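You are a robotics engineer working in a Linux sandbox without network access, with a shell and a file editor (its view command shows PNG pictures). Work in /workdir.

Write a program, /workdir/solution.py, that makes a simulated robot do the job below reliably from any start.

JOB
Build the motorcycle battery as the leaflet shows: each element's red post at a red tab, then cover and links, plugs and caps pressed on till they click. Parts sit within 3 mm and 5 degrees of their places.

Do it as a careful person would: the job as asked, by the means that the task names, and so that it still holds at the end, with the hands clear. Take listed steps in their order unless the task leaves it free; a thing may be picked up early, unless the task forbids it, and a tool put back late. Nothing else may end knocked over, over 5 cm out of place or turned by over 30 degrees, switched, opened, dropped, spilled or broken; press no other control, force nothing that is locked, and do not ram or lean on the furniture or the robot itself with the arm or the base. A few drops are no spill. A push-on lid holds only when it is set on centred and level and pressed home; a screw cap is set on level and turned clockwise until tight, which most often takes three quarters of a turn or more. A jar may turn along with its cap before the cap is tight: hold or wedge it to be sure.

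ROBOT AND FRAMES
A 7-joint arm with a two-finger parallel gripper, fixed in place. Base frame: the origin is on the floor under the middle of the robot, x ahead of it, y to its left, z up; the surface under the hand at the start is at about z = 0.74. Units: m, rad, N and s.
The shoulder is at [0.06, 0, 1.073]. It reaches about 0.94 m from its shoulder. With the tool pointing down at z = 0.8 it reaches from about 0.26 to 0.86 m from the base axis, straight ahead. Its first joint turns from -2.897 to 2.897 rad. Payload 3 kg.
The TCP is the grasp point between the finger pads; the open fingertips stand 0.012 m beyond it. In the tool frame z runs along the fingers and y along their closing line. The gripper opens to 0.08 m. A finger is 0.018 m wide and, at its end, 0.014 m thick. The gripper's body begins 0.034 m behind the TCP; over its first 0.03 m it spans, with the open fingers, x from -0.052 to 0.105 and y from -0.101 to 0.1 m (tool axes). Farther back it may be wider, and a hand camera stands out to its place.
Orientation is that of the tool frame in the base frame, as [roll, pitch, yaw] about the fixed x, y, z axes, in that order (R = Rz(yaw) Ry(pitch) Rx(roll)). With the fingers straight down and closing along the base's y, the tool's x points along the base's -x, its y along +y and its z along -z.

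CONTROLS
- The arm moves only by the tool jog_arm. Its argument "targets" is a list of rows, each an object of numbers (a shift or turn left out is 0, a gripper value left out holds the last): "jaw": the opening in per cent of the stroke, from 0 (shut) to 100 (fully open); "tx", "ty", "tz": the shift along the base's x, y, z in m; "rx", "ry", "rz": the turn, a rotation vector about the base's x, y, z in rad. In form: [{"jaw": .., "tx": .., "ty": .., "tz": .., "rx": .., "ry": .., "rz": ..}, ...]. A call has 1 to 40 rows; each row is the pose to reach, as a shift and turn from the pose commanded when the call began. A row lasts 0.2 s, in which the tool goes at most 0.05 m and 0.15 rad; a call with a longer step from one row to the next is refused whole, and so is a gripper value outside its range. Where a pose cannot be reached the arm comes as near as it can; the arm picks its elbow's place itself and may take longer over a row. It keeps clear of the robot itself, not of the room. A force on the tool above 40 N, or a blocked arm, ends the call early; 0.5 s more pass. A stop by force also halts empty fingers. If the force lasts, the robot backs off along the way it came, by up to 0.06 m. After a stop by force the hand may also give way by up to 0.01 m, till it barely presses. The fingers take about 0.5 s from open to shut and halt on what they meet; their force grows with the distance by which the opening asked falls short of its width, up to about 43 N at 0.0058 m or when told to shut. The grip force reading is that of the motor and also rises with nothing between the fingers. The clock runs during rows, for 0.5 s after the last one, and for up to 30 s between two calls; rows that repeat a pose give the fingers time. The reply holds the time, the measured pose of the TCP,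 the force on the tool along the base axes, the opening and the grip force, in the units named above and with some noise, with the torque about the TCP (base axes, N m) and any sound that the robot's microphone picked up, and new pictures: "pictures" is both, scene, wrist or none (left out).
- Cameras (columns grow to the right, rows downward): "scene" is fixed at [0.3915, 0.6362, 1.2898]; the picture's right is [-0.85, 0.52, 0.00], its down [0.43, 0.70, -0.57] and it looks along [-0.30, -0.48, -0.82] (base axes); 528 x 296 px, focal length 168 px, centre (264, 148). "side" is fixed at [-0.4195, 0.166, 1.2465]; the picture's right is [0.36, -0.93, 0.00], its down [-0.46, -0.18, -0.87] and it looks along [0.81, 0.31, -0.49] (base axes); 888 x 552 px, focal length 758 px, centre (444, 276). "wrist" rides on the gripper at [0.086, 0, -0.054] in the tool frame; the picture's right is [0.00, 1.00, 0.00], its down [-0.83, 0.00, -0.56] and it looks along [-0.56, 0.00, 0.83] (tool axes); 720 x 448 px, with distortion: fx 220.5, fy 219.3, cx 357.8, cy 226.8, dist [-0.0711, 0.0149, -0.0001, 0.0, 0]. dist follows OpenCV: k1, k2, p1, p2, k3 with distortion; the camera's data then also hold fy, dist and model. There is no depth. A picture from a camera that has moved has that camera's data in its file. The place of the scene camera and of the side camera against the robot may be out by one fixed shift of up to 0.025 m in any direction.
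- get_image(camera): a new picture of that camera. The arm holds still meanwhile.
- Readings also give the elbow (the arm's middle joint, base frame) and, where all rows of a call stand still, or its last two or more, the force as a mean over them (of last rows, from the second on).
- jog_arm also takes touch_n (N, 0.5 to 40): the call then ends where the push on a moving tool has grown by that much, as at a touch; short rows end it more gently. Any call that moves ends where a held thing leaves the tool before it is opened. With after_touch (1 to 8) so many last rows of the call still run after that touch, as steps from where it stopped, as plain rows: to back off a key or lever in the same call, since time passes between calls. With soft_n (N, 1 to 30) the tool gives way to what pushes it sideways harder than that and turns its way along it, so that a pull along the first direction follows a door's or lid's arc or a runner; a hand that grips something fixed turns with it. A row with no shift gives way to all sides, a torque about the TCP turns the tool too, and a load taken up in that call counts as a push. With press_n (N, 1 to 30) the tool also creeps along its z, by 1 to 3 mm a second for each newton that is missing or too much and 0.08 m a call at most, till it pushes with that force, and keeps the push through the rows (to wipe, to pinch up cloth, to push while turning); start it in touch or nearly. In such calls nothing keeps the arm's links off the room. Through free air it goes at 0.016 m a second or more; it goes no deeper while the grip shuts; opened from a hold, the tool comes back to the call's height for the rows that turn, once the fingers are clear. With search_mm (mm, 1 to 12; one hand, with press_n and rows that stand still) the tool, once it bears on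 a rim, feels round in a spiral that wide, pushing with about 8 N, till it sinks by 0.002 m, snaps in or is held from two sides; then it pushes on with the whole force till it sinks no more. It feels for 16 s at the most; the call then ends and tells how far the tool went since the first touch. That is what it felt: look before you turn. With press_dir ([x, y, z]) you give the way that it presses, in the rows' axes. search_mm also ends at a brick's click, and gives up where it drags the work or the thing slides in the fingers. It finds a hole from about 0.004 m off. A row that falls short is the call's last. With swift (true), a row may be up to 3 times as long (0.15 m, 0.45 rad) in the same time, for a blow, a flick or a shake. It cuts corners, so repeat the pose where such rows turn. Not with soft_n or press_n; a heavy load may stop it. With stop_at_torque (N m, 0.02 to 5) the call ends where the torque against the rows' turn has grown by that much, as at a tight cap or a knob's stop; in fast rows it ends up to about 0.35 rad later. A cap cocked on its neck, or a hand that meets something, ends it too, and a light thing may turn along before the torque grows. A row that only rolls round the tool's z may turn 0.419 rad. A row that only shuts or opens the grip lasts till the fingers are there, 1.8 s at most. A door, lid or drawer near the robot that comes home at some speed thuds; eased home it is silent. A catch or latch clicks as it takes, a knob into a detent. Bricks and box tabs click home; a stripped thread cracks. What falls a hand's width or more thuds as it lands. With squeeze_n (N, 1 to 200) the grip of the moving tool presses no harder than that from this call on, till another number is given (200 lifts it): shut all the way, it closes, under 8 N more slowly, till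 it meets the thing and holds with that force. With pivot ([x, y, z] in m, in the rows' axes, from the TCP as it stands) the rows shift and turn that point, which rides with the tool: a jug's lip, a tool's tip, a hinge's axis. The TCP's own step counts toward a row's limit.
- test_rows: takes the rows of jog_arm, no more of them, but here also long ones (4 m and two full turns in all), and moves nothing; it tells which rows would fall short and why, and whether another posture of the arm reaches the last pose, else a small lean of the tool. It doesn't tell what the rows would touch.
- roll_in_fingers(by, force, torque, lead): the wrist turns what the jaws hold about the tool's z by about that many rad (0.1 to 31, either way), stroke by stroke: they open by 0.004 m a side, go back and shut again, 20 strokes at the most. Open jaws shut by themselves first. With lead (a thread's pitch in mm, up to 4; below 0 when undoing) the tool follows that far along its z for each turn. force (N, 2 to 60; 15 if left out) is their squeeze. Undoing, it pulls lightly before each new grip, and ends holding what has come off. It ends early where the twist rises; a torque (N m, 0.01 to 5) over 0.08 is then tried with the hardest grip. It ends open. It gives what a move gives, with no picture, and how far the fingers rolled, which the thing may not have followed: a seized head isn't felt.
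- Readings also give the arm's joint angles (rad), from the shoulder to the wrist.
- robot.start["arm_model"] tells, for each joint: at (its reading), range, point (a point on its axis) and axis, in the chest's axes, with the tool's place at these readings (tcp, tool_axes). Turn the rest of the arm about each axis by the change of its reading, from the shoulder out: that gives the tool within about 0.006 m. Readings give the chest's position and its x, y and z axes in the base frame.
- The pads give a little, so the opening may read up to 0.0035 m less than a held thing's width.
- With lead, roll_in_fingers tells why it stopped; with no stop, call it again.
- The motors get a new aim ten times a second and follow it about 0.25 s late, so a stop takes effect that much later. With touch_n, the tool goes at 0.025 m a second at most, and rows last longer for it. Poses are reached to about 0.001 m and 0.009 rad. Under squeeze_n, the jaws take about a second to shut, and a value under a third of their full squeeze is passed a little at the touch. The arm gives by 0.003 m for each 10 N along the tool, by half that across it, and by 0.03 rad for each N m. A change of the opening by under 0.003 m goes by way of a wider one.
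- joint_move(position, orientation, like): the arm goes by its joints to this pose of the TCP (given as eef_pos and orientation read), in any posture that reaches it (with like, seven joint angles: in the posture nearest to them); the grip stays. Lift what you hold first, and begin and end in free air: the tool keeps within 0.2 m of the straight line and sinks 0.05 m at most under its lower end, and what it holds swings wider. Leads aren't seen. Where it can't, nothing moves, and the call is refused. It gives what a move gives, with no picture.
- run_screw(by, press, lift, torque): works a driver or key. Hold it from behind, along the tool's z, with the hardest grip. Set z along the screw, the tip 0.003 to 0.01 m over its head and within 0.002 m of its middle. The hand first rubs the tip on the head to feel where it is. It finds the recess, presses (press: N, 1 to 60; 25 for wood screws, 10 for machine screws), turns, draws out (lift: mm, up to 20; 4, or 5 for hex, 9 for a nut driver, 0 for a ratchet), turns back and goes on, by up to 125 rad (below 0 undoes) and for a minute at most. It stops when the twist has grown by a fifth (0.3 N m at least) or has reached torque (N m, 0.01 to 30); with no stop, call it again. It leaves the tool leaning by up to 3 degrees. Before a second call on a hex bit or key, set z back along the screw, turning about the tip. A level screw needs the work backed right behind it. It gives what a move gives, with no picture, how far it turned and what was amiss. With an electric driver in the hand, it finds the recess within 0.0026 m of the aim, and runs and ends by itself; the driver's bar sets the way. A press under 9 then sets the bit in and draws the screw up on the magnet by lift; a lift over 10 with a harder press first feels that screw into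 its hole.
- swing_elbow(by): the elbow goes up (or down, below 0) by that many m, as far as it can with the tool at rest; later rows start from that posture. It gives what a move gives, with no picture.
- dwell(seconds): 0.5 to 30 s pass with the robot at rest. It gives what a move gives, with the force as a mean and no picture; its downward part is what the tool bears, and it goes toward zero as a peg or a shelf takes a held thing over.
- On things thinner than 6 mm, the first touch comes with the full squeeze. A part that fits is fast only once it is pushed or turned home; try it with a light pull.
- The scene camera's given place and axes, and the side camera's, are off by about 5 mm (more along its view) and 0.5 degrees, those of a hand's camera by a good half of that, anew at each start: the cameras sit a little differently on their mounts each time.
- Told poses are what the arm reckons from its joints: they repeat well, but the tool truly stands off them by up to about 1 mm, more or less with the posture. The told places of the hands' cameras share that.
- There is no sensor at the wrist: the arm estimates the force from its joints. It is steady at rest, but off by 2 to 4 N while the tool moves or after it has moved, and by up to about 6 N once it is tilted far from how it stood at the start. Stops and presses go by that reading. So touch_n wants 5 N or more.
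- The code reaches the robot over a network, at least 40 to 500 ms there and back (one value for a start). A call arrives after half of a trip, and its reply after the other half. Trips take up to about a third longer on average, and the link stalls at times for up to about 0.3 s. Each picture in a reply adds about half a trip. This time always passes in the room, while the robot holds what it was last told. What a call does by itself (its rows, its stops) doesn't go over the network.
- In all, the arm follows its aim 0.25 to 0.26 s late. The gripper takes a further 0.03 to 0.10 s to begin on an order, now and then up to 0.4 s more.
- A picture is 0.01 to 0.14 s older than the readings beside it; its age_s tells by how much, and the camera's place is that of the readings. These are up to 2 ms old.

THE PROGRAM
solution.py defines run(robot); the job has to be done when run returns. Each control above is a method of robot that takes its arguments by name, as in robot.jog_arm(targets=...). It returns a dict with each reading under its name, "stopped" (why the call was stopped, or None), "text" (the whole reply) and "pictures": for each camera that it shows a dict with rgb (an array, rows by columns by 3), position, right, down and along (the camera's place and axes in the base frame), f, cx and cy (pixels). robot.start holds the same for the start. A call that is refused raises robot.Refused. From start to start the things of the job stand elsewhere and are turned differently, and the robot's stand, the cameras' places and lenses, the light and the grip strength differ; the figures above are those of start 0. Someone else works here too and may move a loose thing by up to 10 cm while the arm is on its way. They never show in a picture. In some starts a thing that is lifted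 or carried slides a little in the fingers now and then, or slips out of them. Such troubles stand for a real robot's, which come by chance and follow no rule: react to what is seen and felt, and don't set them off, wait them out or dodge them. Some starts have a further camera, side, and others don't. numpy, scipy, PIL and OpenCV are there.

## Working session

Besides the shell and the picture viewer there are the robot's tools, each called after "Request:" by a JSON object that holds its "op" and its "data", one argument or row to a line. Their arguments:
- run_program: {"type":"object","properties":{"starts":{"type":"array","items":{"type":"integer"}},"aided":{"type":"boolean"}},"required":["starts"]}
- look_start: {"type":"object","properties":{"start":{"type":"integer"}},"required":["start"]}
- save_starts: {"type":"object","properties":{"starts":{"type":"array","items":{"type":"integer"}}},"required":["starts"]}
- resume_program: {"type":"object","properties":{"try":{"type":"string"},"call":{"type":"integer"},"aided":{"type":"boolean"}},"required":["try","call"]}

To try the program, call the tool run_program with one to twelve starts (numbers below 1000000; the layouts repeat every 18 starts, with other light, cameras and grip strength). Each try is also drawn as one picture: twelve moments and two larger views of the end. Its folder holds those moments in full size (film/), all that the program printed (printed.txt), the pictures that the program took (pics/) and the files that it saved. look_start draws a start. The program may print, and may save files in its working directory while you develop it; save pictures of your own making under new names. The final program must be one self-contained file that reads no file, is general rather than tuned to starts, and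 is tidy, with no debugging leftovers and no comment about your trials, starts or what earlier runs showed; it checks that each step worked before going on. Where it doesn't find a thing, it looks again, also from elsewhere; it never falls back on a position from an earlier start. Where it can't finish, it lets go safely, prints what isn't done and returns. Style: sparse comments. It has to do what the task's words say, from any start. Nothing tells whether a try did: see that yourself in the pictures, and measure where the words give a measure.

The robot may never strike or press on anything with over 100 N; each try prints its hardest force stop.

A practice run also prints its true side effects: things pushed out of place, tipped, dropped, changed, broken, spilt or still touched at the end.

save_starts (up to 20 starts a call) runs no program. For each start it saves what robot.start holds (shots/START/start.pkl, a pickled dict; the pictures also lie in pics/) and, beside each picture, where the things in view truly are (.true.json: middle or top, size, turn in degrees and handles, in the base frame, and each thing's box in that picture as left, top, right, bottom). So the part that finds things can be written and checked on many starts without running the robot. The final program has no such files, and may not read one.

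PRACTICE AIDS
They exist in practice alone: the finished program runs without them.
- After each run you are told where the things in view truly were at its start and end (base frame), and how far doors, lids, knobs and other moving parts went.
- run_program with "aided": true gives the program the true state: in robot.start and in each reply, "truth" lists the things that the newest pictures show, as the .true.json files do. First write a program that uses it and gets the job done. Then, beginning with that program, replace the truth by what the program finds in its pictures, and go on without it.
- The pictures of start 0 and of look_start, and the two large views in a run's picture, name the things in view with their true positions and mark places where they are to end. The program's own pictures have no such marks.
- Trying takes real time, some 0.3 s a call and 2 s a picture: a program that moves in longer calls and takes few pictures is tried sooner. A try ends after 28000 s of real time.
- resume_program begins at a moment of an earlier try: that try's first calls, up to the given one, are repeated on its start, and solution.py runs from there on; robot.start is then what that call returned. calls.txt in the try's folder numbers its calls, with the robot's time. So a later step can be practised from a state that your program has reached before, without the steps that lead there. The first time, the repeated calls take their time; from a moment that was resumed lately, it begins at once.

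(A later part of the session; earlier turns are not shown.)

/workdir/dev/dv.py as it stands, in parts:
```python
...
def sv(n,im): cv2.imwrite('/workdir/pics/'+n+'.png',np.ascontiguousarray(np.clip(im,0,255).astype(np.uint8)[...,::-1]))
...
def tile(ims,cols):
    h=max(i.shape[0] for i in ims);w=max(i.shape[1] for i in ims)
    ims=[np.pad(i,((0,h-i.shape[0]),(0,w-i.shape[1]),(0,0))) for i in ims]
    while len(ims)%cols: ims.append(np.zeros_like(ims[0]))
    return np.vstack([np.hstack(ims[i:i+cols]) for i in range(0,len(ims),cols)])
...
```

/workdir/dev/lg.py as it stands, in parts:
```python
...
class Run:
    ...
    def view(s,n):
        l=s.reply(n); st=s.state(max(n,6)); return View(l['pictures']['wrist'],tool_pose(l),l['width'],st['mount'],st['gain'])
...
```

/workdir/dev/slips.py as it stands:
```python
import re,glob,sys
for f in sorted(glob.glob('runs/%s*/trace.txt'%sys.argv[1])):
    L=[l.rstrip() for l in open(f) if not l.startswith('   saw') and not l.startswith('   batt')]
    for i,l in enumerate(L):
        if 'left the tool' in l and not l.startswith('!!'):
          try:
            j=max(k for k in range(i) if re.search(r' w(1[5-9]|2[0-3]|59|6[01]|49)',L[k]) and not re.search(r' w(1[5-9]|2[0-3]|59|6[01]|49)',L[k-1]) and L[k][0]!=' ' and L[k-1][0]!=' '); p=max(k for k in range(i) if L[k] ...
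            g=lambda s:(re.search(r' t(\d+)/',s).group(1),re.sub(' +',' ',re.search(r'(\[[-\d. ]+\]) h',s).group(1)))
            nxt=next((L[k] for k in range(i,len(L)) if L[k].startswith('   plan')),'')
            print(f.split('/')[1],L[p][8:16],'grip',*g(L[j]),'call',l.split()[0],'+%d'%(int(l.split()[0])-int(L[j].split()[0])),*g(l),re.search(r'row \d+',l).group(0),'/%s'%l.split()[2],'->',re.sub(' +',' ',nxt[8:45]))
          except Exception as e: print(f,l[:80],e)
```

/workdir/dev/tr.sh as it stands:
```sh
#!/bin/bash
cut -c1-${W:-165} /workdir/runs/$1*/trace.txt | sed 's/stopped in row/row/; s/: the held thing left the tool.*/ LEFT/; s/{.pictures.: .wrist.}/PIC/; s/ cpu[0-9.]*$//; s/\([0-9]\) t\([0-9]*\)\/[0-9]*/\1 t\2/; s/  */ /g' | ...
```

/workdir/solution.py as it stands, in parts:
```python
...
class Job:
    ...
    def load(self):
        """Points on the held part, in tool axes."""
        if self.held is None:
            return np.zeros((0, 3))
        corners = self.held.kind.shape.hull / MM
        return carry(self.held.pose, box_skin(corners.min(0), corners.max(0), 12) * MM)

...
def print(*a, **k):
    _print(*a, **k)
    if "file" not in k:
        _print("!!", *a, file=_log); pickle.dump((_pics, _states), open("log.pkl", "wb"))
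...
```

```bash
cd /workdir && W=170 dev/tr.sh 020 | sed -n 1,175p | cut -c1-150
```

```text
2 t100 25 PIC [-269.4 -54.5 142. ] h-270 t-25 w80.1 F [-0.3 -1.7 -1.2] 
4 t105 2 [-269.5 -54.4 154.6] h-270 t-25 w80.1 F [-0.7 -1.1 -2.8] 
5 t107 4 PIC [-269.7 -70.7 140.5] h-270 t-25 w80.1 F [-1.8 -2.5 -1.3] 
7 t110 2 [-269.4 -70.7 154.8] h-270 t-25 w80.1 F [-1.4 -2.1 -1.1] 
8 t112 8 PIC [-369.7 9.4 140.1] h-270 t-25 w80.1 F [-1. -2.6 -0.5] 
10 t115 2 [-369.8 9.1 155.4] h-270 t-25 w80.1 F [-1.2 -1.9 -2.5] 
11 t117 10 PIC [-169.2 9.2 140.3] h90 t-25 w80.1 F [-0.6 -0.2 -1.1] 
13 t120 2 [-169.3 9. 154.2] h90 t-25 w80.1 F [-0.8 -0.9 -1.9] 
14 t122 8 PIC [-269.4 89.4 142.2] h90 t-25 w80.1 F [-1.5 -2.7 -1.3] 
16 t127 2 [-269.6 89.1 154.7] h-270 t-25 w80.1 F [-1.6 -2.1 -2.8] 
17 t130 12 PIC [ -59.1 -110.5 140.3] h-270 t-25 w80.1 F [-1.4 -0.2 -1.6] 
19 t133 2 [ -59.3 -110.5 155.3] h-270 t-25 w80.1 F [-2.2 0. -3.8] 
20 t136 10 PIC [-57.8 115.3 141.3] h-255 t-15 w80.1 F [-0.7 -1.7 -0.1] 
22 t140 2 [-57.8 114.7 155.2] h-255 t-15 w80.1 F [-0.8 -0.8 -2.5] 
23 t142 8 PIC [ 59.7 19.4 140.2] h-270 t-25 w80.1 F [-0.7 -1.1 -1.4] 
25 t146 2 [ 59.6 19. 155.4] h-270 t-25 w80.1 F [-1.1 -2.2 -2. ] 
26 t150 18 PIC [-289.3 -65.6 139.9] h-200 t-25 w80.1 F [-0.5 -1.2 0. ] 
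28 t152 2 [-289.6 -65.7 154.9] h-200 t-25 w80.1 F [-1.2 -0.3 -2.1] 
29 t154 4 PIC [-287.7 -83. 139.8] h-200 t-25 w80.1 F [-1.4 -2.5 -0.6] 
31 t157 2 [-287.6 -83. 155.1] h-200 t-25 w80.1 F [-0.2 -1.5 -1.2] 
32 t159 8 PIC [-387.5 -3.4 139.7] h-200 t-25 w80.1 F [-1.5 -1.9 -0.2] 
 plan element [-340.2 57.1 61.5] up1 cost0.7 pick [-340.2 57.1 112. ] h-180 t0 place [-82.5 0. 119. ] h-180 t0 seat
35 t164 3 [-388.1 -2.7 172.8] h-200 t-25 w80.1 F [-2.1 -0.1 -1.3] 
36 t166 9 PIC [-339.7 56.9 171.9] h-180 t-0 w80.1 F [-1.5 -0.8 -2. ] 
 plan element [-340.2 56.7 61.5] up1 cost0.7 pick [-340.2 56.7 112. ] h-180 t0 place [-82.5 0. 119. ] h-180 t0 seat
39 t169 6 [-340.3 56.7 134. ] h-180 t-0 w73.1 F [-0.2 -0.1 -1.5] 
40 t171 6 {'touch_n': 9} [-340.7 56.6 111.6] h-180 t-0 w73.1 F [-1. 0.4 -2. ] 
41 t173 3 [-340.6 56.6 111.8] h-180 t-0 w60.8 F [-1.1 0.3 -2.2] 
42 t175 6 [-339.9 56.3 235.6] h-180 t0 w0.0 F [-1.1 -0.2 -2.6] row 6 LEFT
!! element 1: the arm stopped short: row 6 LEFT
43 t176 3 [-339.9 56.3 235.6] h-180 t0 w0.0 F [-1.1 0. -2.2] 
45 t182 23 PIC [-339.5 75.4 140.5] h-270 t-25 w80.1 F [-0.4 -0.9 -0.7] 
47 t186 2 [-339.8 75.1 154.7] h-270 t-25 w80.1 F [-0.8 -1.1 -1.5] 
48 t188 6 PIC [-269.3 89.5 142.7] h-270 t-25 w80.1 F [-2.1 -1.3 -1.1] 
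 plan element [-199.8 55.2 61.5] up1 cost0.9 pick [-199.8 55.2 112. ] h-180 t0 place [-82.5 0. 119. ] h-180 t0 seat
51 t193 3 [-269.5 89.3 172.3] h-270 t-25 w80.1 F [-0.7 -2.3 -3. ] 
52 t197 18 PIC [-199.8 55.1 171.7] h-180 t-0 w80.1 F [-1.9 0.1 -2.4] 
 plan element [-200. 54.9 61.5] up1 cost0.7 pick [-200. 54.9 112. ] h-180 t0 place [-82.5 0. 119. ] h-180 t0 seat
55 t201 6 [-200.2 55.1 133.6] h-181 t-0 w73.1 F [-0.5 -0.7 -1.4] 
56 t202 6 {'touch_n': 9} [-200.1 55.2 112.5] h-181 t-0 w73.1 F [-0.2 0.2 -0.3] 
57 t204 3 [-200. 55.2 112.7] h-181 t-0 w60.8 F [ 0. 0.1 -0.3] 
58 t206 5 [-200.6 54.9 231.3] h-181 t-0 w60.8 F [-0.1 0.2 -8.5] 
59 t208 5 PIC [-127.2 0.1 232.3] h-180 t-0 w60.8 F [-0.9 -0.7 -6.8] 
 grip [-1.8 0.3 1.9 0.2 1.7 -0.1] sup0.81
 aim [-79.5 0.3 120.7] h-180 t2
60 t210 8 [-79.7 0.7 217.4] h-180 t2 w60.8 F [ 0.3 0.5 -7.6] 
61 t215 22 {'touch_n': 8} [-80.4 0.1 119.9] h-180 t2 w60.8 F [-2.3 -1.4 -6.3] touch22 
62 t216 3 [-79.2 0.8 119.9] h-180 t2 w66.8 F [-1.1 -1.1 -1.5] 
63 t218 4 [-79.8 0.2 149.6] h-180 t2 w66.8 F [-0.9 0. -2.1] 
64 t219 4 PIC [-79.3 0.3 205.4] h-180 t2 w79.8 F [-1.4 0.5 -2.6] 
 SEATED element 1 sup1.00 [-0.4 0.2 0. 0. 0. -0.2]
 plan element [-337.2 54.1 61.5] up1 cost1.0 pick [-337.2 54.1 112. ] h-180 t0 place [-16.2 0. 118.6] h-180 t0 seat
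67 t223 12 PIC [-337.5 54.2 171.4] h-180 t0 w79.8 F [-1.3 0.2 -0.5] 
 plan element [-339.1 54.3 61.5] up1 cost1.0 pick [-339.1 54.3 112. ] h-181 t0 place [-16.2 0. 118.6] h-180 t0 seat
70 t227 6 [-338.5 53.9 133.9] h-181 t-0 w72.8 F [-0.7 -1.3 -1.3] 
71 t228 2 [-339.4 54.1 133.8] h-181 t-0 w72.8 F [-0.4 -2.2 -1.4] 
72 t230 6 {'touch_n': 9} [-339.7 54.9 112.1] h-181 t-0 w72.8 F [ 0.2 -1.3 0.6] 
73 t231 3 [-339.5 54.6 112.1] h-181 t-0 w60.8 F [-0.2 -1.4 0.2] 
74 t233 6 [-339.2 54.3 241.4] h-181 t0 w60.8 F [-1.1 0.3 -7.6] 
75 t236 10 PIC [-61.3 0.4 241.5] h-180 t0 w60.8 F [-0.1 0.2 -7. ] 
 grip [-1.1 0. 1.2 -0.3 1.4 -0.3] sup0.83
 aim [-14.7 0.2 119.8] h-180 t1
76 t239 9 [-14.9 0.1 217.2] h-180 t1 w60.8 F [-0.9 0.1 -6.4] 
77 t244 22 {'touch_n': 8} [-15.3 0.4 119.4] h-180 t1 w60.8 F [-0.8 -0.3 -6.9] touch21 
78 t245 3 [-14.2 0.1 119.8] h-180 t1 w66.8 F [-1.4 -0.2 -2.4] 
79 t246 4 [-15.1 -0.2 149.7] h-180 t1 w66.8 F [-1.3 -1.4 -1.4] 
80 t248 4 PIC [-14.4 -0.1 205.2] h-180 t1 w79.8 F [-1.3 -0.6 -3.4] 
 SEATED element 3 sup1.00 [-0.4 1. 0. 0. 0. -0.2]
 plan element [-406.8 -78.8 16.2] up-0 cost67.3 pick [-396.4 -78.3 43.5] h-195 t0 place [-421.1 -175.2 43.5] h-195 t0 haul
83 t254 17 PIC [-396.8 -78.7 102.8] h-195 t-0 w79.8 F [-0.9 -0.9 -1. ] 
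 plan element [-408.2 -76.1 22.5] up-0 cost66.0 pick [-397.5 -75.9 49.6] h-195 t0 place [-370.4 -172.1 49.6] h-195 t0 haul
86 t257 5 [-398.2 -75.7 75.1] h-195 t-0 w0.0 F [-1. 0.4 -1.2] 
87 t261 21 {'touch_n': 10} [-398.1 -75.2 53.9] h-195 t-0 w0.0 F [-0.1 0. -1. ] touch17 
88 t262 29 {'press_dir': [0, 0, -1], 'press_n': 24} [-398.4 -74.3 53.7] h-195 t-0 w0.0 F [-0.5 -1. -1.4] row 3: the force on the tool passed its limit
89 t263 1 [-398.2 -75. 68.2] h-195 t-0 w0.0 F [-0.6 -0.6 -2.2] 
91 t265 5 [-398.4 -75.3 163.1] h-195 t-0 w0.0 F [-2.8 0. -2.8] 
92 t269 16 PIC [-408.6 -55.4 162.8] h90 t-25 w79.6 F [-0.2 -2.7 -1.9] 
 plan element [-269. 56.4 61.5] up1 cost4.8 pick [-269. 56.4 112. ] h-180 t0 place [ 49.9 0.3 118.5] h-180 t0 seat
95 t272 2 [-408.5 -55.7 172.2] h-270 t-25 w79.6 F [-0.4 -1.3 -3.1] 
96 t276 18 PIC [-268.9 57. 172.3] h-180 t-0 w79.6 F [-2.2 0.3 -2.6] 
 plan element [-269.2 56.7 61.5] up1 cost4.7 pick [-273.2 56.7 112. ] h-180 t0 place [ 45.9 0.3 118.5] h-180 t0 seat
99 t279 6 [-273.6 56.6 134. ] h-179 t-0 w72.5 F [-0.4 -0.9 -0.1] 
100 t281 6 {'touch_n': 9} [-274. 56.7 112.2] h-179 t-0 w72.5 F [-1.5 -1.1 -0.8] 
101 t283 3 [-274.1 56.6 112.2] h-179 t0 w60.8 F [-1.5 -1.5 -1.2] 
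102 t285 6 [-273.7 56.6 241.4] h-179 t0 w0.0 F [-0.8 -0.4 -1.2] row 6 LEFT
!! element 5: the arm stopped short: row 6 LEFT
103 t286 3 [-273.7 56.6 241.4] h-179 t0 w0.0 F [-0.7 -0.3 -1.2] 
105 t292 23 PIC [-273.3 75.7 140.2] h90 t-25 w80.1 F [-1.7 -1.8 -1.4] 
107 t296 2 [-273.3 75.6 155.2] h-270 t-25 w80.1 F [-2.1 -0.6 -2.1] 
108 t298 4 PIC [-269.4 89.2 140.6] h-270 t-25 w80.1 F [-0.7 -0.7 -0.8] 
110 t302 2 [-269.3 88.9 154.9] h-270 t-25 w80.1 F [-0.5 -1.7 -2.2] 
111 t304 8 PIC [-370. 9.4 140.4] h-270 t-25 w80.1 F [-1.4 -1.4 -1.9] 
113 t308 2 [-369.6 9.3 154.5] h-270 t-25 w80.1 F [-0.3 -1.4 -2.6] 
114 t311 10 PIC [-170. 9.2 140.4] h-270 t-25 w80.1 F [-1.3 -0.7 -1.9] 
116 t315 2 [-169.7 9.3 154.6] h-270 t-25 w80.1 F [-0.7 -1.2 -2.5] 
117 t318 8 PIC [-269.3 -71.1 140.3] h-270 t-25 w80.1 F [-1.3 -1.5 -0.8] 
119 t321 2 [-269.1 -70.4 155.5] h-270 t-25 w80.1 F [-0.9 -2.4 -2.1] 
120 t324 12 PIC [-58.3 114.8 141.8] h-255 t-15 w80.1 F [-1.8 -1.2 -1.5] 
 plan element [-269.2 56.3 61.5] up1 cost0.9 pick [-269.2 56.3 112. ] h-180 t0 place [ 49.9 0.3 118.5] h-180 t0 seat
123 t328 3 [-58.6 114.8 171.2] h-255 t-15 w80.1 F [ 0. -1. -2.8] 
124 t331 15 PIC [-269.6 56. 172.2] h-180 t-0 w80.1 F [-0.3 -0.5 -1. ] 
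 plan element [-269.9 56.6 61.5] up1 cost0.7 pick [-269.9 56.6 112. ] h-179 t0 place [ 49.9 0.3 118.5] h-180 t0 seat
127 t334 6 [-270.1 56.2 134.3] h-180 t0 w73.1 F [-0.5 0.3 -0.1] 
128 t336 6 {'touch_n': 9} [-269.9 56.6 112. ] h-180 t0 w73.1 F [-1.4 -1. -1.8] 
129 t338 3 [-269.2 56.3 111.7] h-180 t-0 w60.8 F [-1. -1.2 -2.3] 
130 t340 6 [-269.3 56.9 241.3] h-180 t-0 w60.8 F [-1.7 -0.8 -7.7] 
131 t342 9 PIC [ 4.8 -0. 241.1] h-180 t-0 w60.8 F [-1.6 -0.2 -5.8] 
 grip [-2.2 0.2 1. 0.2 1.5 -0.3] sup0.90
 aim [ 52.6 0.5 119.8] h-180 t1
132 t345 9 [ 52.2 0.6 217.5] h-180 t1 w60.8 F [-0.9 -0.6 -4.8] 
133 t350 22 {'touch_n': 8} [ 52. 0.8 119. ] h-180 t1 w60.8 F [-2.1 -1.3 -4.4] touch22 
134 t351 3 [ 53. 0.6 119. ] h-180 t1 w66.8 F [-1.7 0.4 -1.2] 
135 t353 4 [ 52.6 0.4 148.8] h-180 t1 w66.8 F [-0.9 -0.3 -2.8] 
136 t354 4 PIC [ 52.5 -0. 203.3] h-180 t1 w79.8 F [-0.3 -0.7 -1.8] 
 SEATED element 5 sup1.00 [-0.5 0.5 0. 0. 0. -0.2]
 plan element [-278.7 -61.6 34.1] up-0 cost4.8 pick [-292.6 -13. 38.1] h-254 t-30 place [-259.3 -129.9 127.2] h-255 t50 righting
139 t360 22 PIC [-292.4 -12.8 98.9] h-254 t-30 w79.8 F [-1.8 -1.1 -0.4] 
 plan element [-279.5 -61.9 35.3] up-0 cost5.2 pick [-293.3 -13.3 38.7] h-254 t-31 place [-259.3 -131.7 127.6] h-252 t50 righting
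142 t364 6 [-293. -12.8 60.6] h-254 t-31 w72.8 F [-1.2 -2.3 -1.2] 
143 t366 6 {'touch_n': 9} [-293.9 -13.4 38.5] h-254 t-31 w72.8 F [-1.5 -1.7 -0.2] 
144 t368 3 [-293.5 -13.1 38.8] h-254 t-31 w60.8 F [-0.7 -2.1 -0.6] 
145 t377 20 {'touch_n': 20} [-259.5 -131.4 127.9] h-252 t50 w60.6 F [ 1. 0.7 -3.9] 
146 t378 4 [-259.2 -132.1 152.7] h-252 t50 w60.6 F [ 1.2 0.7 -9.7] 
147 t380 3 [-259.8 -131.8 172.5] h-252 t50 w60.6 F [ 1.7 -0.6 -8. ] 
148 t384 20 PIC [-267.1 -75.6 173.3] h-180 t50 w60.6 F [ 1. -1. -9.5] 
 grip [ 1.1 0.6 -1. 0.2 2.1 -0.1] sup0.52
149 t387 6 [-268. -74. 148.1] h-180 t52 w60.6 F [ 0.9 -0.5 -8.1] 
150 t388 2 [-268.8 -74.8 147.7] h-180 t52 w60.6 F [ 1.2 -1.2 -9.2] 
151 t392 29 {'touch_n': 6} [-268.8 -75.5 127.2] h-180 t52 w60.6 F [ 1.8 -0.6 -6.1] touch17 
152 t394 15 {'touch_n': 6} [-268.5 -75.8 127.2] h-180 t52 w60.6 F [ 1.3 -1.2 -7. ] touch3 
153 t395 3 [-268.9 -75.4 127.2] h-180 t52 w66.8 F [ 0.9 -1.2 -4.1] 
154 t397 4 [-268.7 -75.2 156.7] h-180 t52 w66.8 F [ 0.5 -0.4 -4.1] 
156 t398 4 [-269. -75.7 216.3] h-180 t52 w66.8 F [ 1.5 -0.2 -4.7] 
157 t404 22 PIC [-269.5 -56.9 216.4] h-270 t-25 w79.8 F [-0.4 -1.1 -2.2] 
 plan element [-152.2 -76.4 28. ] up-0 cost23.9 pick [-166.4 -76.9 51.8] h60 t0 place [-235.4 -149.3 51.8] h60 t0 haul
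160 t410 15 PIC [-166.8 -77.1 111.5] h60 t0 w79.8 F [ 0.4 -1.4 -0.4] 
 plan element [-155. -75.4 33.5] up-0 cost18.5 pick [-168.9 -76. 57.6] h60 t0 place [-264.7 -104.8 57.6] h60 t0 haul
163 t414 4 [-166.5 -77.2 152.1] h60 t0 w79.8 F [-0.7 -0.8 -1.8] 
164 t416 6 [-168.8 -75.9 82.5] h60 t0 w0.0 F [-0.8 -1.6 -0.7] 
165 t421 21 {'touch_n': 10} [-168.6 -76.4 59.7] h60 t0 w0.0 F [ 0.1 -1.1 -0.8] touch19 
166 t425 29 {'press_dir': [0, 0, -1], 'press_n': 24} [-201. -80.3 62.5] h59 t1 w0.0 F [ 3.7 -0.2 0.4] row 17: the force on the tool passed its limit a
167 t426 1 [-201.7 -82.2 74.8] h59 t1 w0.0 F [ 2.2 1.2 -2.5] 
169 t428 5 [-201.7 -81.5 174.4] h59 t1 w0.0 F [ 0.1 -1. -3.5] 
170 t430 10 PIC [-186.1 -60.8 173.9] h90 t-25 w79.8 F [-1.1 -1.8 -0.9] 
 plan element [-175.6 -78.5 26.6] up0 cost16.3 pick [-129. -80. 24.2] h-182 t-12 place [-240.9 -75.9 107.3] h-180 t-50 righting
173 t439 23 PIC [-129.1 -79.8 83.8] h-182 t-12 w79.8 F [-0.6 -0.7 -0.4] 
 plan element [-177.4 -78.2 34.6] up-0 cost17.9 pick [-131.1 -80.1 28.9] h-182 t-8 place [-241.7 -75.5 121.3] h-182 t-50 righting
176 t442 7 [-131.2 -80.4 51.2] h-182 t-8 w72.8 F [-1.7 -0.3 -1.7] 
177 t444 6 {'touch_n': 9} [-130.8 -79.9 28.5] h-182 t-8 w72.8 F [-1.4 -1.3 -0.7] 
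178 t446 3 [-130.9 -79.8 28.4] h-182 t-8 w60.8 F [-1.5 -1.2 -1.1] 
179 t453 20 {'touch_n': 20} [-230.3 -76.2 123.3] h-182 t-47 w33.3 F [ 1.5 -2.6 0.4] row 20 LEFT
!! element 2: the element left the fingers
180 t454 3 [-230.8 -75.7 123.9] h-182 t-47 w32.8 F [ 0.6 -2.3 -4.5] 
181 t456 6 [-230.4 -75.4 235.6] h-182 t-46 w0.0 F [-0.9 -0.8 1.4] row 6 LEFT
!! element 2: the arm stopped short: row 6 LEFT
182 t457 3 [-230.7 -75.6 235. ] h-182 t-47 w0.0 F [-1.1 -0.3 0.3] 
184 t463 26 PIC [-229.9 -56.6 140.5] h90 t-25 w79.8 F [-1.4 -0.7 -1. ] 
186 t468 2 [-229.9 -56.4 154.3] h90 t-25 w79.8 F [-1.5 -0.9 -2.6] 
187 t470 6 PIC [-269.9 -70.8 140.3] h90 t-25 w79.8 F [-2. -0.4 -1.4] 
189 t473 2 [-269.4 -70.8 155.1] h-270 t-25 w79.8 F [-1.9 -1.3 -1.9] 
190 t476 8 PIC [-170. 9.1 139.8] h-270 t-25 w79.8 F [-1.4 -1. -1.2] 
192 t480 2 [-170. 9.1 155. ] h-270 t-25 w79.8 F [ 0. -0.6 -2.2] 
193 t482 8 PIC [-269.2 89.5 140. ] h-270 t-25 w79.8 F [-2.4 -0.3 -2.5] 
195 t486 2 [-269.3 89.3 154.8] h-270 t-25 w79.8 F [-1.2 0. -1.2] 
196 t488 8 PIC [-369.4 9.1 141. ] h90 t-25 w79.8 F [-1.1 -0.2 -1.5] 
 plan element [-343.5 -78.7 40.6] up0 cost3.2 pick [-391.7 -78.3 56.1] h-180 t-17 place [-276.7 -79. 121. ] h-179 t50 righting
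199 t497 22 PIC [-391.7 -78.2 115.5] h-180 t-17 w79.8 F [-1.4 -0.6 -0.2] 
 plan element [-343.5 -78.4 41.2] up0 cost3.2 pick [-391.5 -78.5 57.2] h-180 t-16 place [-276.9 -78.3 121.1] h-180 t50 righting
202 t501 6 [-391.6 -79. 79.6] h-180 t-16 w72.8 F [-0.8 0.3 0.2] 
203 t503 6 {'touch_n': 9} [-391.9 -78.4 56.8] h-180 t-16 w72.8 F [-0.3 -0.4 0.4] 
204 t504 3 [-392. -78.4 56.8] h-180 t-16 w60.8 F [ 0.1 -1.1 0.5] 
205 t510 17 {'touch_n': 20} [-276.5 -77.3 125.7] h-180 t50 w60.8 F [0.2 1.3 6.7] 
206 t512 4 [-278.3 -79.8 141.5] h-180 t50 w60.6 F [ 1.5 -0.1 -9.2] 
207 t513 3 [-278.2 -79.2 173.4] h-180 t50 w60.6 F [ 1.4 -0.5 -9.7] 
208 t514 2 PIC [-267.5 -75. 173. ] h-180 t50 w60.8 F [ 0. 0.1 -9.5] 
```

```bash
cd /workdir && grep -n "squeeze" backup/src_016/*.py; ls runs/020_start17 | head -30; cat runs/020_start17/printed.txt; grep -n squeeze runs/018_start17/trace.txt | head -5; python3 dev/slips.py 'runs/01[0-9]*' 2>&1 | tail -30
```

```text
backup/src_016/g_job.py:179:        arm.grip(0, squeeze_n=LOOSE_GRIP if move.way == "hang" else FULL_GRIP)
backup/src_016/g_job.py:212:        arm.grip(0, squeeze_n=FULL_GRIP, pictures="wrist")
calls.txt
film
film.png
log.pkl
pics
printed.txt
solution.py
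trace.txt
v0002.png
v0005.png
v0008.png
v0011.png
v0014.png
v0017.png
v0020.png
v0023.png
v0026.png
v0029.png
v0032.png
v0036.png
v0045.png
v0048.png
v0052.png
v0059.png
v0064.png
v0067.png
v0075.png
v0080.png
v0083.png
v0092.png
element 1: the arm stopped short: stopped in row 6: the held thing left the tool; the commanded pose is now the measured one
element 5: the arm stopped short: stopped in row 6: the held thing left the tool; the commanded pose is now the measured one
element 2: the element left the fingers
element 2: the arm stopped short: stopped in row 6: the held thing left the tool; the commanded pose is now the measured one
the battery is built
calls 320 real 644 s cpu 107 mem 509
```

```bash
cd /workdir && grep -n "FULL_GRIP\|LOOSE_GRIP" backup/src_016/*.py; ls runs/ | tr '\n' ' '; cat runs/018_start17/calls.txt | cut -c1-200 | sed -n 20,48p; grep -c . runs/016_start17/trace.txt; grep -n "squeeze" runs/016_start17/trace.txt | head -3
```

```text
backup/src_016/g_job.py:27:LOOSE_GRIP, FULL_GRIP = 200, 200
backup/src_016/g_job.py:179:        arm.grip(0, squeeze_n=LOOSE_GRIP if move.way == "hang" else FULL_GRIP)
backup/src_016/g_job.py:212:        arm.grip(0, squeeze_n=FULL_GRIP, pictures="wrist")
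002_start1 003_start0 004_start0 005_start0 006_start0 007_start0 008_start1 008_start10 008_start11 008_start13 008_start14 008_start16 008_start2 008_start4 008_start6 008_start8 009_start0 010_start1 010_start2 010_start3 010_start4 010_start5 010_start6 011_start1 011_start12 011_start2 011_start3 011_start4 011_start6 012_start8 013_start11 013_start12 013_start13 013_start14 013_start16 013_start4 013_start6 013_start8 014_start16 015_start16 016_start10 016_start11 016_start15 016_start17 016_start4 016_start6 016_start7 016_start9 017_start9 018_start17 019_start17 020_start17 20 54.9 s jog_arm
21 56.8 s test_rows
22 56.9 s test_rows
23 58.6 s jog_arm
24 62.2 s jog_arm
25 63.0 s test_rows
26 63.1 s test_rows
27 65.0 s jog_arm
28 66.9 s jog_arm
29 68.3 s jog_arm
30 70.6 s jog_arm
31 71.8 s jog_arm
32 73.5 s jog_arm
33 74.8 s jog_arm
34 76.5 s jog_arm
35 77.7 s jog_arm
36 79.2 s jog_arm
37 80.5 s jog_arm
38 82.0 s jog_arm
39 83.2 s jog_arm
40 84.8 s jog_arm
41 86.0 s jog_arm
42 87.8 s jog_arm
43 89.0 s jog_arm
44 91.1 s jog_arm
45 92.4 s jog_arm
46 94.5 s jog_arm
472
29:29 t68/92 3 {'squeeze_n': 200} [-270.2  -74.8  112. ] h-180 t0 w60.8 F [-1.   0.  -1.3]  
48:44 t95/117 3 {'squeeze_n': 200} [-339.1  -74.8  112. ] h-180 t-0 w60.8 F [-2.  -1.2 -1.1]  
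68:60 t124/145 3 {'squeeze_n': 200} [-340.4   55.2  112.3] h-180 t-0 w60.8 F [-1.  -0.8 -0.2]  
```

```bash
cd /workdir && cat dev/slips.py; cat dev/tr.sh; cat dev/lg.py
```

```text
import re,glob,sys
for f in sorted(glob.glob('runs/%s*/trace.txt'%sys.argv[1])):
    L=[l.rstrip() for l in open(f) if not l.startswith('   saw') and not l.startswith('   batt')]
    for i,l in enumerate(L):
        if 'left the tool' in l and not l.startswith('!!'):
          try:
            j=max(k for k in range(i) if re.search(r' w(1[5-9]|2[0-3]|59|6[01]|49)',L[k]) and not re.search(r' w(1[5-9]|2[0-3]|59|6[01]|49)',L[k-1]) and L[k][0]!=' ' and L[k-1][0]!=' '); p=max(k for k in range(i) if L[k].startswith('   plan'))
            g=lambda s:(re.search(r' t(\d+)/',s).group(1),re.sub(' +',' ',re.search(r'(\[[-\d. ]+\]) h',s).group(1)))
            nxt=next((L[k] for k in range(i,len(L)) if L[k].startswith('   plan')),'')
            print(f.split('/')[1],L[p][8:16],'grip',*g(L[j]),'call',l.split()[0],'+%d'%(int(l.split()[0])-int(L[j].split()[0])),*g(l),re.search(r'row \d+',l).group(0),'/%s'%l.split()[2],'->',re.sub(' +',' ',nxt[8:45]))
          except Exception as e: print(f,l[:80],e)
#!/bin/bash
cut -c1-${W:-165} /workdir/runs/$1*/trace.txt | sed 's/stopped in row/row/; s/: the held thing left the tool.*/ LEFT/; s/{.pictures.: .wrist.}/PIC/; s/ cpu[0-9.]*$//; s/\([0-9]\) t\([0-9]*\)\/[0-9]*/\1 t\2/; s/  */ /g' | grep -v "saw\|^ battery"
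"""load a run of the full program: view(n), world state(n)"""
import sys,time; sys.path.insert(0,'/workdir/dev')
from dv import *
G=globals(); src(G,'a_','b_','c_','d_','e_','f_','g_')
KINDS={k.name:k for k in (ELEMENT,COVER)+SMALL_KINDS}
class Run:
    def __init__(s,name):
        s.d=sorted(glob.glob(f'/workdir/runs/{name}*'),key=len)[0]
        p,s.states=pickle.load(open(s.d+'/log.pkl','rb')); s.pics={l['n']:l for l in p}
    def state(s,n): return s.states[max([k for k in s.states if k<=n] or [min(s.states)])]
    def reply(s,n):
        l=s.pics[n]; l['pictures']['wrist']['rgb']=cv2.imread(s.d+'/v%04d.png'%n)[...,::-1]; return l
    def view(s,n):
        l=s.reply(n); st=s.state(max(n,6)); return View(l['pictures']['wrist'],tool_pose(l),l['width'],st['mount'],st['gain'])
    def world(s,n):
        st=s.state(n); W=World.__new__(World); W.bench,W.case,W.front_edge,W.holes=st['bench'],st['case'],st['edge'],st['holes']
        W.fixtures=[(G[k],T) for k,T in st['fix']]; W.loose=[Thing(KINDS[k],T) for k,T in st['loose']]; W.built=[Thing(KINDS[k],T) for k,T in st['built']]
        W.tape=st.get("tape",435); W.unmapped=.03; W.cover=next((t for t in W.built if t.kind is COVER),None); return W
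    def held(s,n):
        h=s.state(n)['held']; return h and Thing(KINDS[h[0]],h[1])
def draw(v,bodies,col=(255,0,255),im=None):
    im=np.ascontiguousarray(v.rgb.clip(0,255).astype(np.uint8)) if im is None else im
    for s,T in bodies:
        if not len(s.points): continue
        i,_,_=visible_edges(v,s,T,[])
        for p in v.project(carry(T,s.points[i])): cv2.circle(im,tuple((p*16).astype(int).tolist()),6,col,-1,cv2.LINE_AA,4)
    return im
def ov(view,items,size=480,pad=12,box=None,reach=1.5,gamma=1):
    F=[(find_edges(view,s,T,b,reach),T) for s,T,b in items]
    px=np.vstack([view.project(carry(T,f[0])) for f,T in F]); st=np.concatenate([f[3] for f,T in F]); got=np.vstack([f[1] for f,T in F])
    if box is None:
        if not len(px): return np.zeros((size,size,3),np.uint8)
        lo=np.maximum(px.min(0)-pad,0).astype(int);hi=np.minimum(px.max(0)+pad,view.size).astype(int)
    else: lo,hi=np.array(box[:2]),np.array(box[2:])
    k=size/max(hi-lo)
    im=cv2.resize(255*(view.rgb[lo[1]:hi[1],lo[0]:hi[0]]/255)**gamma,None,fx=k,fy=k,interpolation=cv2.INTER_CUBIC).clip(0,255).astype(np.uint8)
    for p,s,q in zip(px,st,got):
        ok=s>0.3 and np.linalg.norm(p-q)<0.8
        cv2.circle(im,tuple((((p-lo+.5)*k-.5)*16).astype(int).tolist()),20,(0,255,0) if ok else (255,0,255),-1,cv2.LINE_AA,4)
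    return im
def d6(T): return np.r_[T[:3, 3] * 1000, np.degrees(rotvec(T))].round(1)
```

```bash
cd /workdir && grep -n "squeeze\|_GRIP" runs/018_start17/solution.py | head; python3 dev/slips.py '0[12]' 2>&1 | tail -50 | cut -c1-190; python3 - <<'E'
import pickle
p,s=pickle.load(open('/workdir/runs/020_start17/log.pkl','rb'))
print([(l['n'],round(l['grasp_force'],1),round(l['width']*1000,1)) for l in p if l['width']<0.07])
p,s=pickle.load(open('/workdir/runs/016_start17/log.pkl','rb'))
print([(l['n'],round(l['grasp_force'],1),round(l['width']*1000,1)) for l in p if l['width']<0.07])
E
```

```text
010_start3 element  grip 99 [-340.5 54.5 112.7] call 45 +1 101 [-341.1 54.2 241.7] row 6 /6 -> element [-269.2 -75.8 61.5] up1 co
010_start3 element  grip 145 [-270.8 54.6 111.8] call 72 +1 148 [-271.1 54.7 241.6] row 6 /6 -> element [-199.5 54.9 61.5] up1 co
013_start11 element  grip 68 [-340.7 54.4 111.9] call 29 +1 70 [-341.5 54.4 236.4] row 6 /6 -> element [-339.7 -75.5 61.5] up1 co
013_start11 link [ - grip 573 [ -21.1 -200.9 24.6] call 283 +1 575 [ -20.7 -201.1 171.4] row 6 /6 -> 
013_start12 element  grip 233 [-200.6 53.5 112.5] call 116 +1 235 [-201. 53.3 242.9] row 6 /6 -> element [-199.9 51.2 61.5] up1 co
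013_start16 element  grip 142 [-199.5 55.4 112.2] call 78 +1 145 [-200.4 55.9 241.8] row 6 /6 -> element [-269.6 55.4 61.5] up1 co
013_start16 element  grip 198 [-339.7 55.4 112.1] call 108 +2 203 [-197.2 36.5 242.3] row 11 /22 -> element [-268.2 42.8 75.2] up1 co
013_start16 element  grip 217 [-269.3 43.5 125.6] call 119 +1 219 [-269.8 43.3 242.1] row 5 /5 -> element [-267.3 45.6 74.7] up1 co
013_start8 cover [2 grip 595 [189.8 137.3 27.5] call 312 +1 598 [190. 137.9 173.2] row 6 /6 -> cover [244.9 114.7 13. ] up1 cost4.9
013_start8 link [24 grip 698 [249.4 -49. 25.1] call 369 +1 700 [249.5 -49.1 170.2] row 6 /6 -> link [249.1 -50.1 11.5] up1 cost0.9 
013_start8 link [24 grip 717 [249.2 -49.1 24.3] call 382 +1 720 [248.7 -50.1 169.7] row 6 /6 -> link [270.4 -53.5 11.5] up1 cost0.9 
013_start8 link [15 grip 790 [164.5 -16.6 17.2] call 424 +2 793 [171.7 -23.5 85.5] row 3 /20 -> link [187.9 -16.8 11.5] up1 cost1.9 
014_start16 element  grip 326 [-174.6 52.5 37.3] call 24 +1 329 [-174.5 54.3 162.7] row 11 /18 -> element [-144.3 60.5 56.5] up1 co
015_start16 element  grip 341 [-202.1 49. 39.1] call 34 +2 347 [-201.1 49.5 274. ] row 6 /13 -> element [-258.7 55. 32.2] up-0 c
015_start16 element  grip 365 [-211.5 56.1 38.8] call 44 +1 368 [-211.1 57.2 158.1] row 10 /18 -> element [-197.2 25.9 35.9] up0 co
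015_start16 element  grip 474 [-187.6 28.7 37.1] call 105 +2 480 [-187.8 30.6 274.2] row 5 /13 -> 
016_start10 link [ 2 grip 307 [ 281.5 -175.1 25.8] call 166 +2 310 [ 280.7 -173.8 170.7] row 1 /11 -> link [ 281.2 -175.2 11.5] up1 cost1
016_start11 link [ 4 grip 454 [ 410.8 -151.4 16.8] call 221 +2 457 [ 410.8 -150.7 77.5] row 1 /13 -> link [ 414.8 -146.6 11.5] up1 cost1
016_start9 element  grip 112 [-340.2 55.2 112.4] call 46 +1 115 [-339.5 55.5 241.9] row 6 /6 -> element [-270. 55.4 61.5] up1 co
016_start9 red cap  grip 605 [-100.6 -176.8 24.1] call 266 +2 610 [-81.5 -29.5 169.5] row 9 /9 -> red cap [ -87.6 -104.7 9.5] up0 co
019_start17 element  grip 324 [-237.7 97. 32.3] call 112 +1 331 [-339.5 56.2 123.6] row 19 /19 -> element [-314.7 -33. 30.9] up-0 c
020_start17 element  grip 173 [-340.6 56.6 111.8] call 42 +1 175 [-339.9 56.3 235.6] row 6 /6 -> element [-199.8 55.2 61.5] up1 co
020_start17 element  grip 283 [-274.1 56.6 112.2] call 102 +1 285 [-273.7 56.6 241.4] row 6 /6 -> element [-269.2 56.3 61.5] up1 co
020_start17 element  grip 446 [-130.9 -79.8 28.4] call 179 +1 453 [-230.3 -76.2 123.3] row 20 /20 -> element [-343.5 -78.7 40.6] up0 co
020_start17 element  grip 446 [-130.9 -79.8 28.4] call 181 +3 456 [-230.4 -75.4 235.6] row 6 /6 -> element [-343.5 -78.7 40.6] up0 co
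[(59, 25.0, 60.8), (75, 25.3, 60.8), (131, 24.9, 60.8), (148, 24.8, 60.6), (208, 25.1, 60.8), (225, 25.4, 60.8), (243, 24.3, 60.8), (263, 25.3, 60.6), (280, 24.9, 60.8), (297, 24.5, 60.8), (315, 25.2, 60.8)]
[(31, 24.4, 60.8), (46, 25.1, 60.8), (62, 24.8, 60.8), (79, 25.3, 60.8), (95, 25.0, 60.8), (113, 25.2, 60.8), (131, 25.4, 21.8), (148, 25.0, 16.6), (163, 25.0, 16.6), (180, 24.2, 49.4), (197, 24.9, 16.6), (214, 25.3, 49.7), (230, 24.9, 49.7), (247, 25.2, 16.6), (264, 25.1, 18.5), (280, 25.5, 18.7), (295, 25.1, 18.2), (312, 25.2, 17.9), (329, 24.7, 18.2), (347, 24.9, 18.2), (365, 24.9, 17.7), (382, 24.8, 18.2)]
```

```bash
cd /workdir && cat dev/dv.py | head -40; cat dev/rep.py; python3 - <<'E'
import sys; sys.path.insert(0,'/workdir/dev')
from lg import *
r=Run('016_start17'); print(sorted(r.pics))
ims=[np.ascontiguousarray(r.view(n).rgb.clip(0,255).astype(np.uint8)) for n in (9,12,15,202)if n in r.pics]
print(len(ims))
E
```

```text
import sys,pickle,glob,os
import numpy as np, cv2
np.set_printoptions(suppress=True,precision=2,linewidth=200)
def sv(n,im): cv2.imwrite('/workdir/pics/'+n+'.png',np.ascontiguousarray(np.clip(im,0,255).astype(np.uint8)[...,::-1]))
def load(run):
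    d=sorted(glob.glob(f'/workdir/runs/{run}*'),key=len)[0]
    return [l for l in pickle.load(open(d+'/log.pkl','rb')) if l.get('pictures')]
def src(g,*names):
    for n in names: exec(compile(open(glob.glob(f'/workdir/src/{n}*.py')[0]).read(),n,'exec'),g)
def tile(ims,cols):
    h=max(i.shape[0] for i in ims);w=max(i.shape[1] for i in ims)
    ims=[np.pad(i,((0,h-i.shape[0]),(0,w-i.shape[1]),(0,0))) for i in ims]
    while len(ims)%cols: ims.append(np.zeros_like(ims[0]))
    return np.vstack([np.hstack(ims[i:i+cols]) for i in range(0,len(ims),cols)])
def overlay(g,view,items,size=480,pad=12,box=None,reach=1.5,gamma=1):
    F=[(g['find_edges'](view,s,T,reach,b),T,s) for s,T,b in items]; F=[((s.points[f[0]],)+f[1:],T) for f,T,s in F]
    px=np.vstack([view.project(g['carry'](T,f[0])) for f,T in F]); st=np.concatenate([f[3] for f,T in F]); got=np.vstack([f[1] for f,T in F])
    if box is None:
        if not len(px): return np.zeros((size,size,3),np.uint8)
        lo=np.maximum(px.min(0)-pad,0).astype(int);hi=np.minimum(px.max(0)+pad,view.size).astype(int)
    else: lo,hi=np.array(box[:2]),np.array(box[2:])
    k=size/max(hi-lo)
    im=cv2.resize(255*(view.rgb[lo[1]:hi[1],lo[0]:hi[0]]/255)**gamma,None,fx=k,fy=k,interpolation=cv2.INTER_CUBIC).clip(0,255).astype(np.uint8)
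    for p,s,q in zip(px,st,got):
        ok=s>0.3 and np.linalg.norm(p-q)<0.8
        cv2.circle(im,tuple((((p-lo+.5)*k-.5)*16).astype(int).tolist()),16,(0,255,0) if ok else (255,0,255),-1,cv2.LINE_AA,4)
    return im
def rep(p,a,b):
    import glob
    p=glob.glob(f'/workdir/src/{p}*.py')[0]
    s=open(p).read(); assert s.count(a)==1,(p,a,s.count(a)); open(p,'w').write(s.replace(a,b))
[1, 3, 4, 5, 6, 8, 11, 13, 15, 17, 20, 24, 31, 36, 39, 46, 52, 55, 62, 68, 71, 79, 84, 87, 95, 102, 105, 113, 120, 124, 131, 138, 141, 148, 153, 156, 163, 170, 173, 180, 187, 190, 197, 204, 207, 214, 219, 222, 230, 237, 240, 247, 252, 255, 264, 270, 273, 280, 285, 288, 295, 301, 304, 312, 318, 321, 329, 336, 339, 347, 353, 356, 365, 370, 373, 382, 389]
1
```

```bash
cd /workdir && python3 - <<'E'
import sys; sys.path.insert(0,'/workdir/dev')
from lg import *
r=Run('016_start17')
ims=[np.ascontiguousarray(r.view(n).rgb.clip(0,255).astype(np.uint8)) for n in (13,15,197,288)]
sv('t',tile(ims,2))
E
```

```text
(no output)
```

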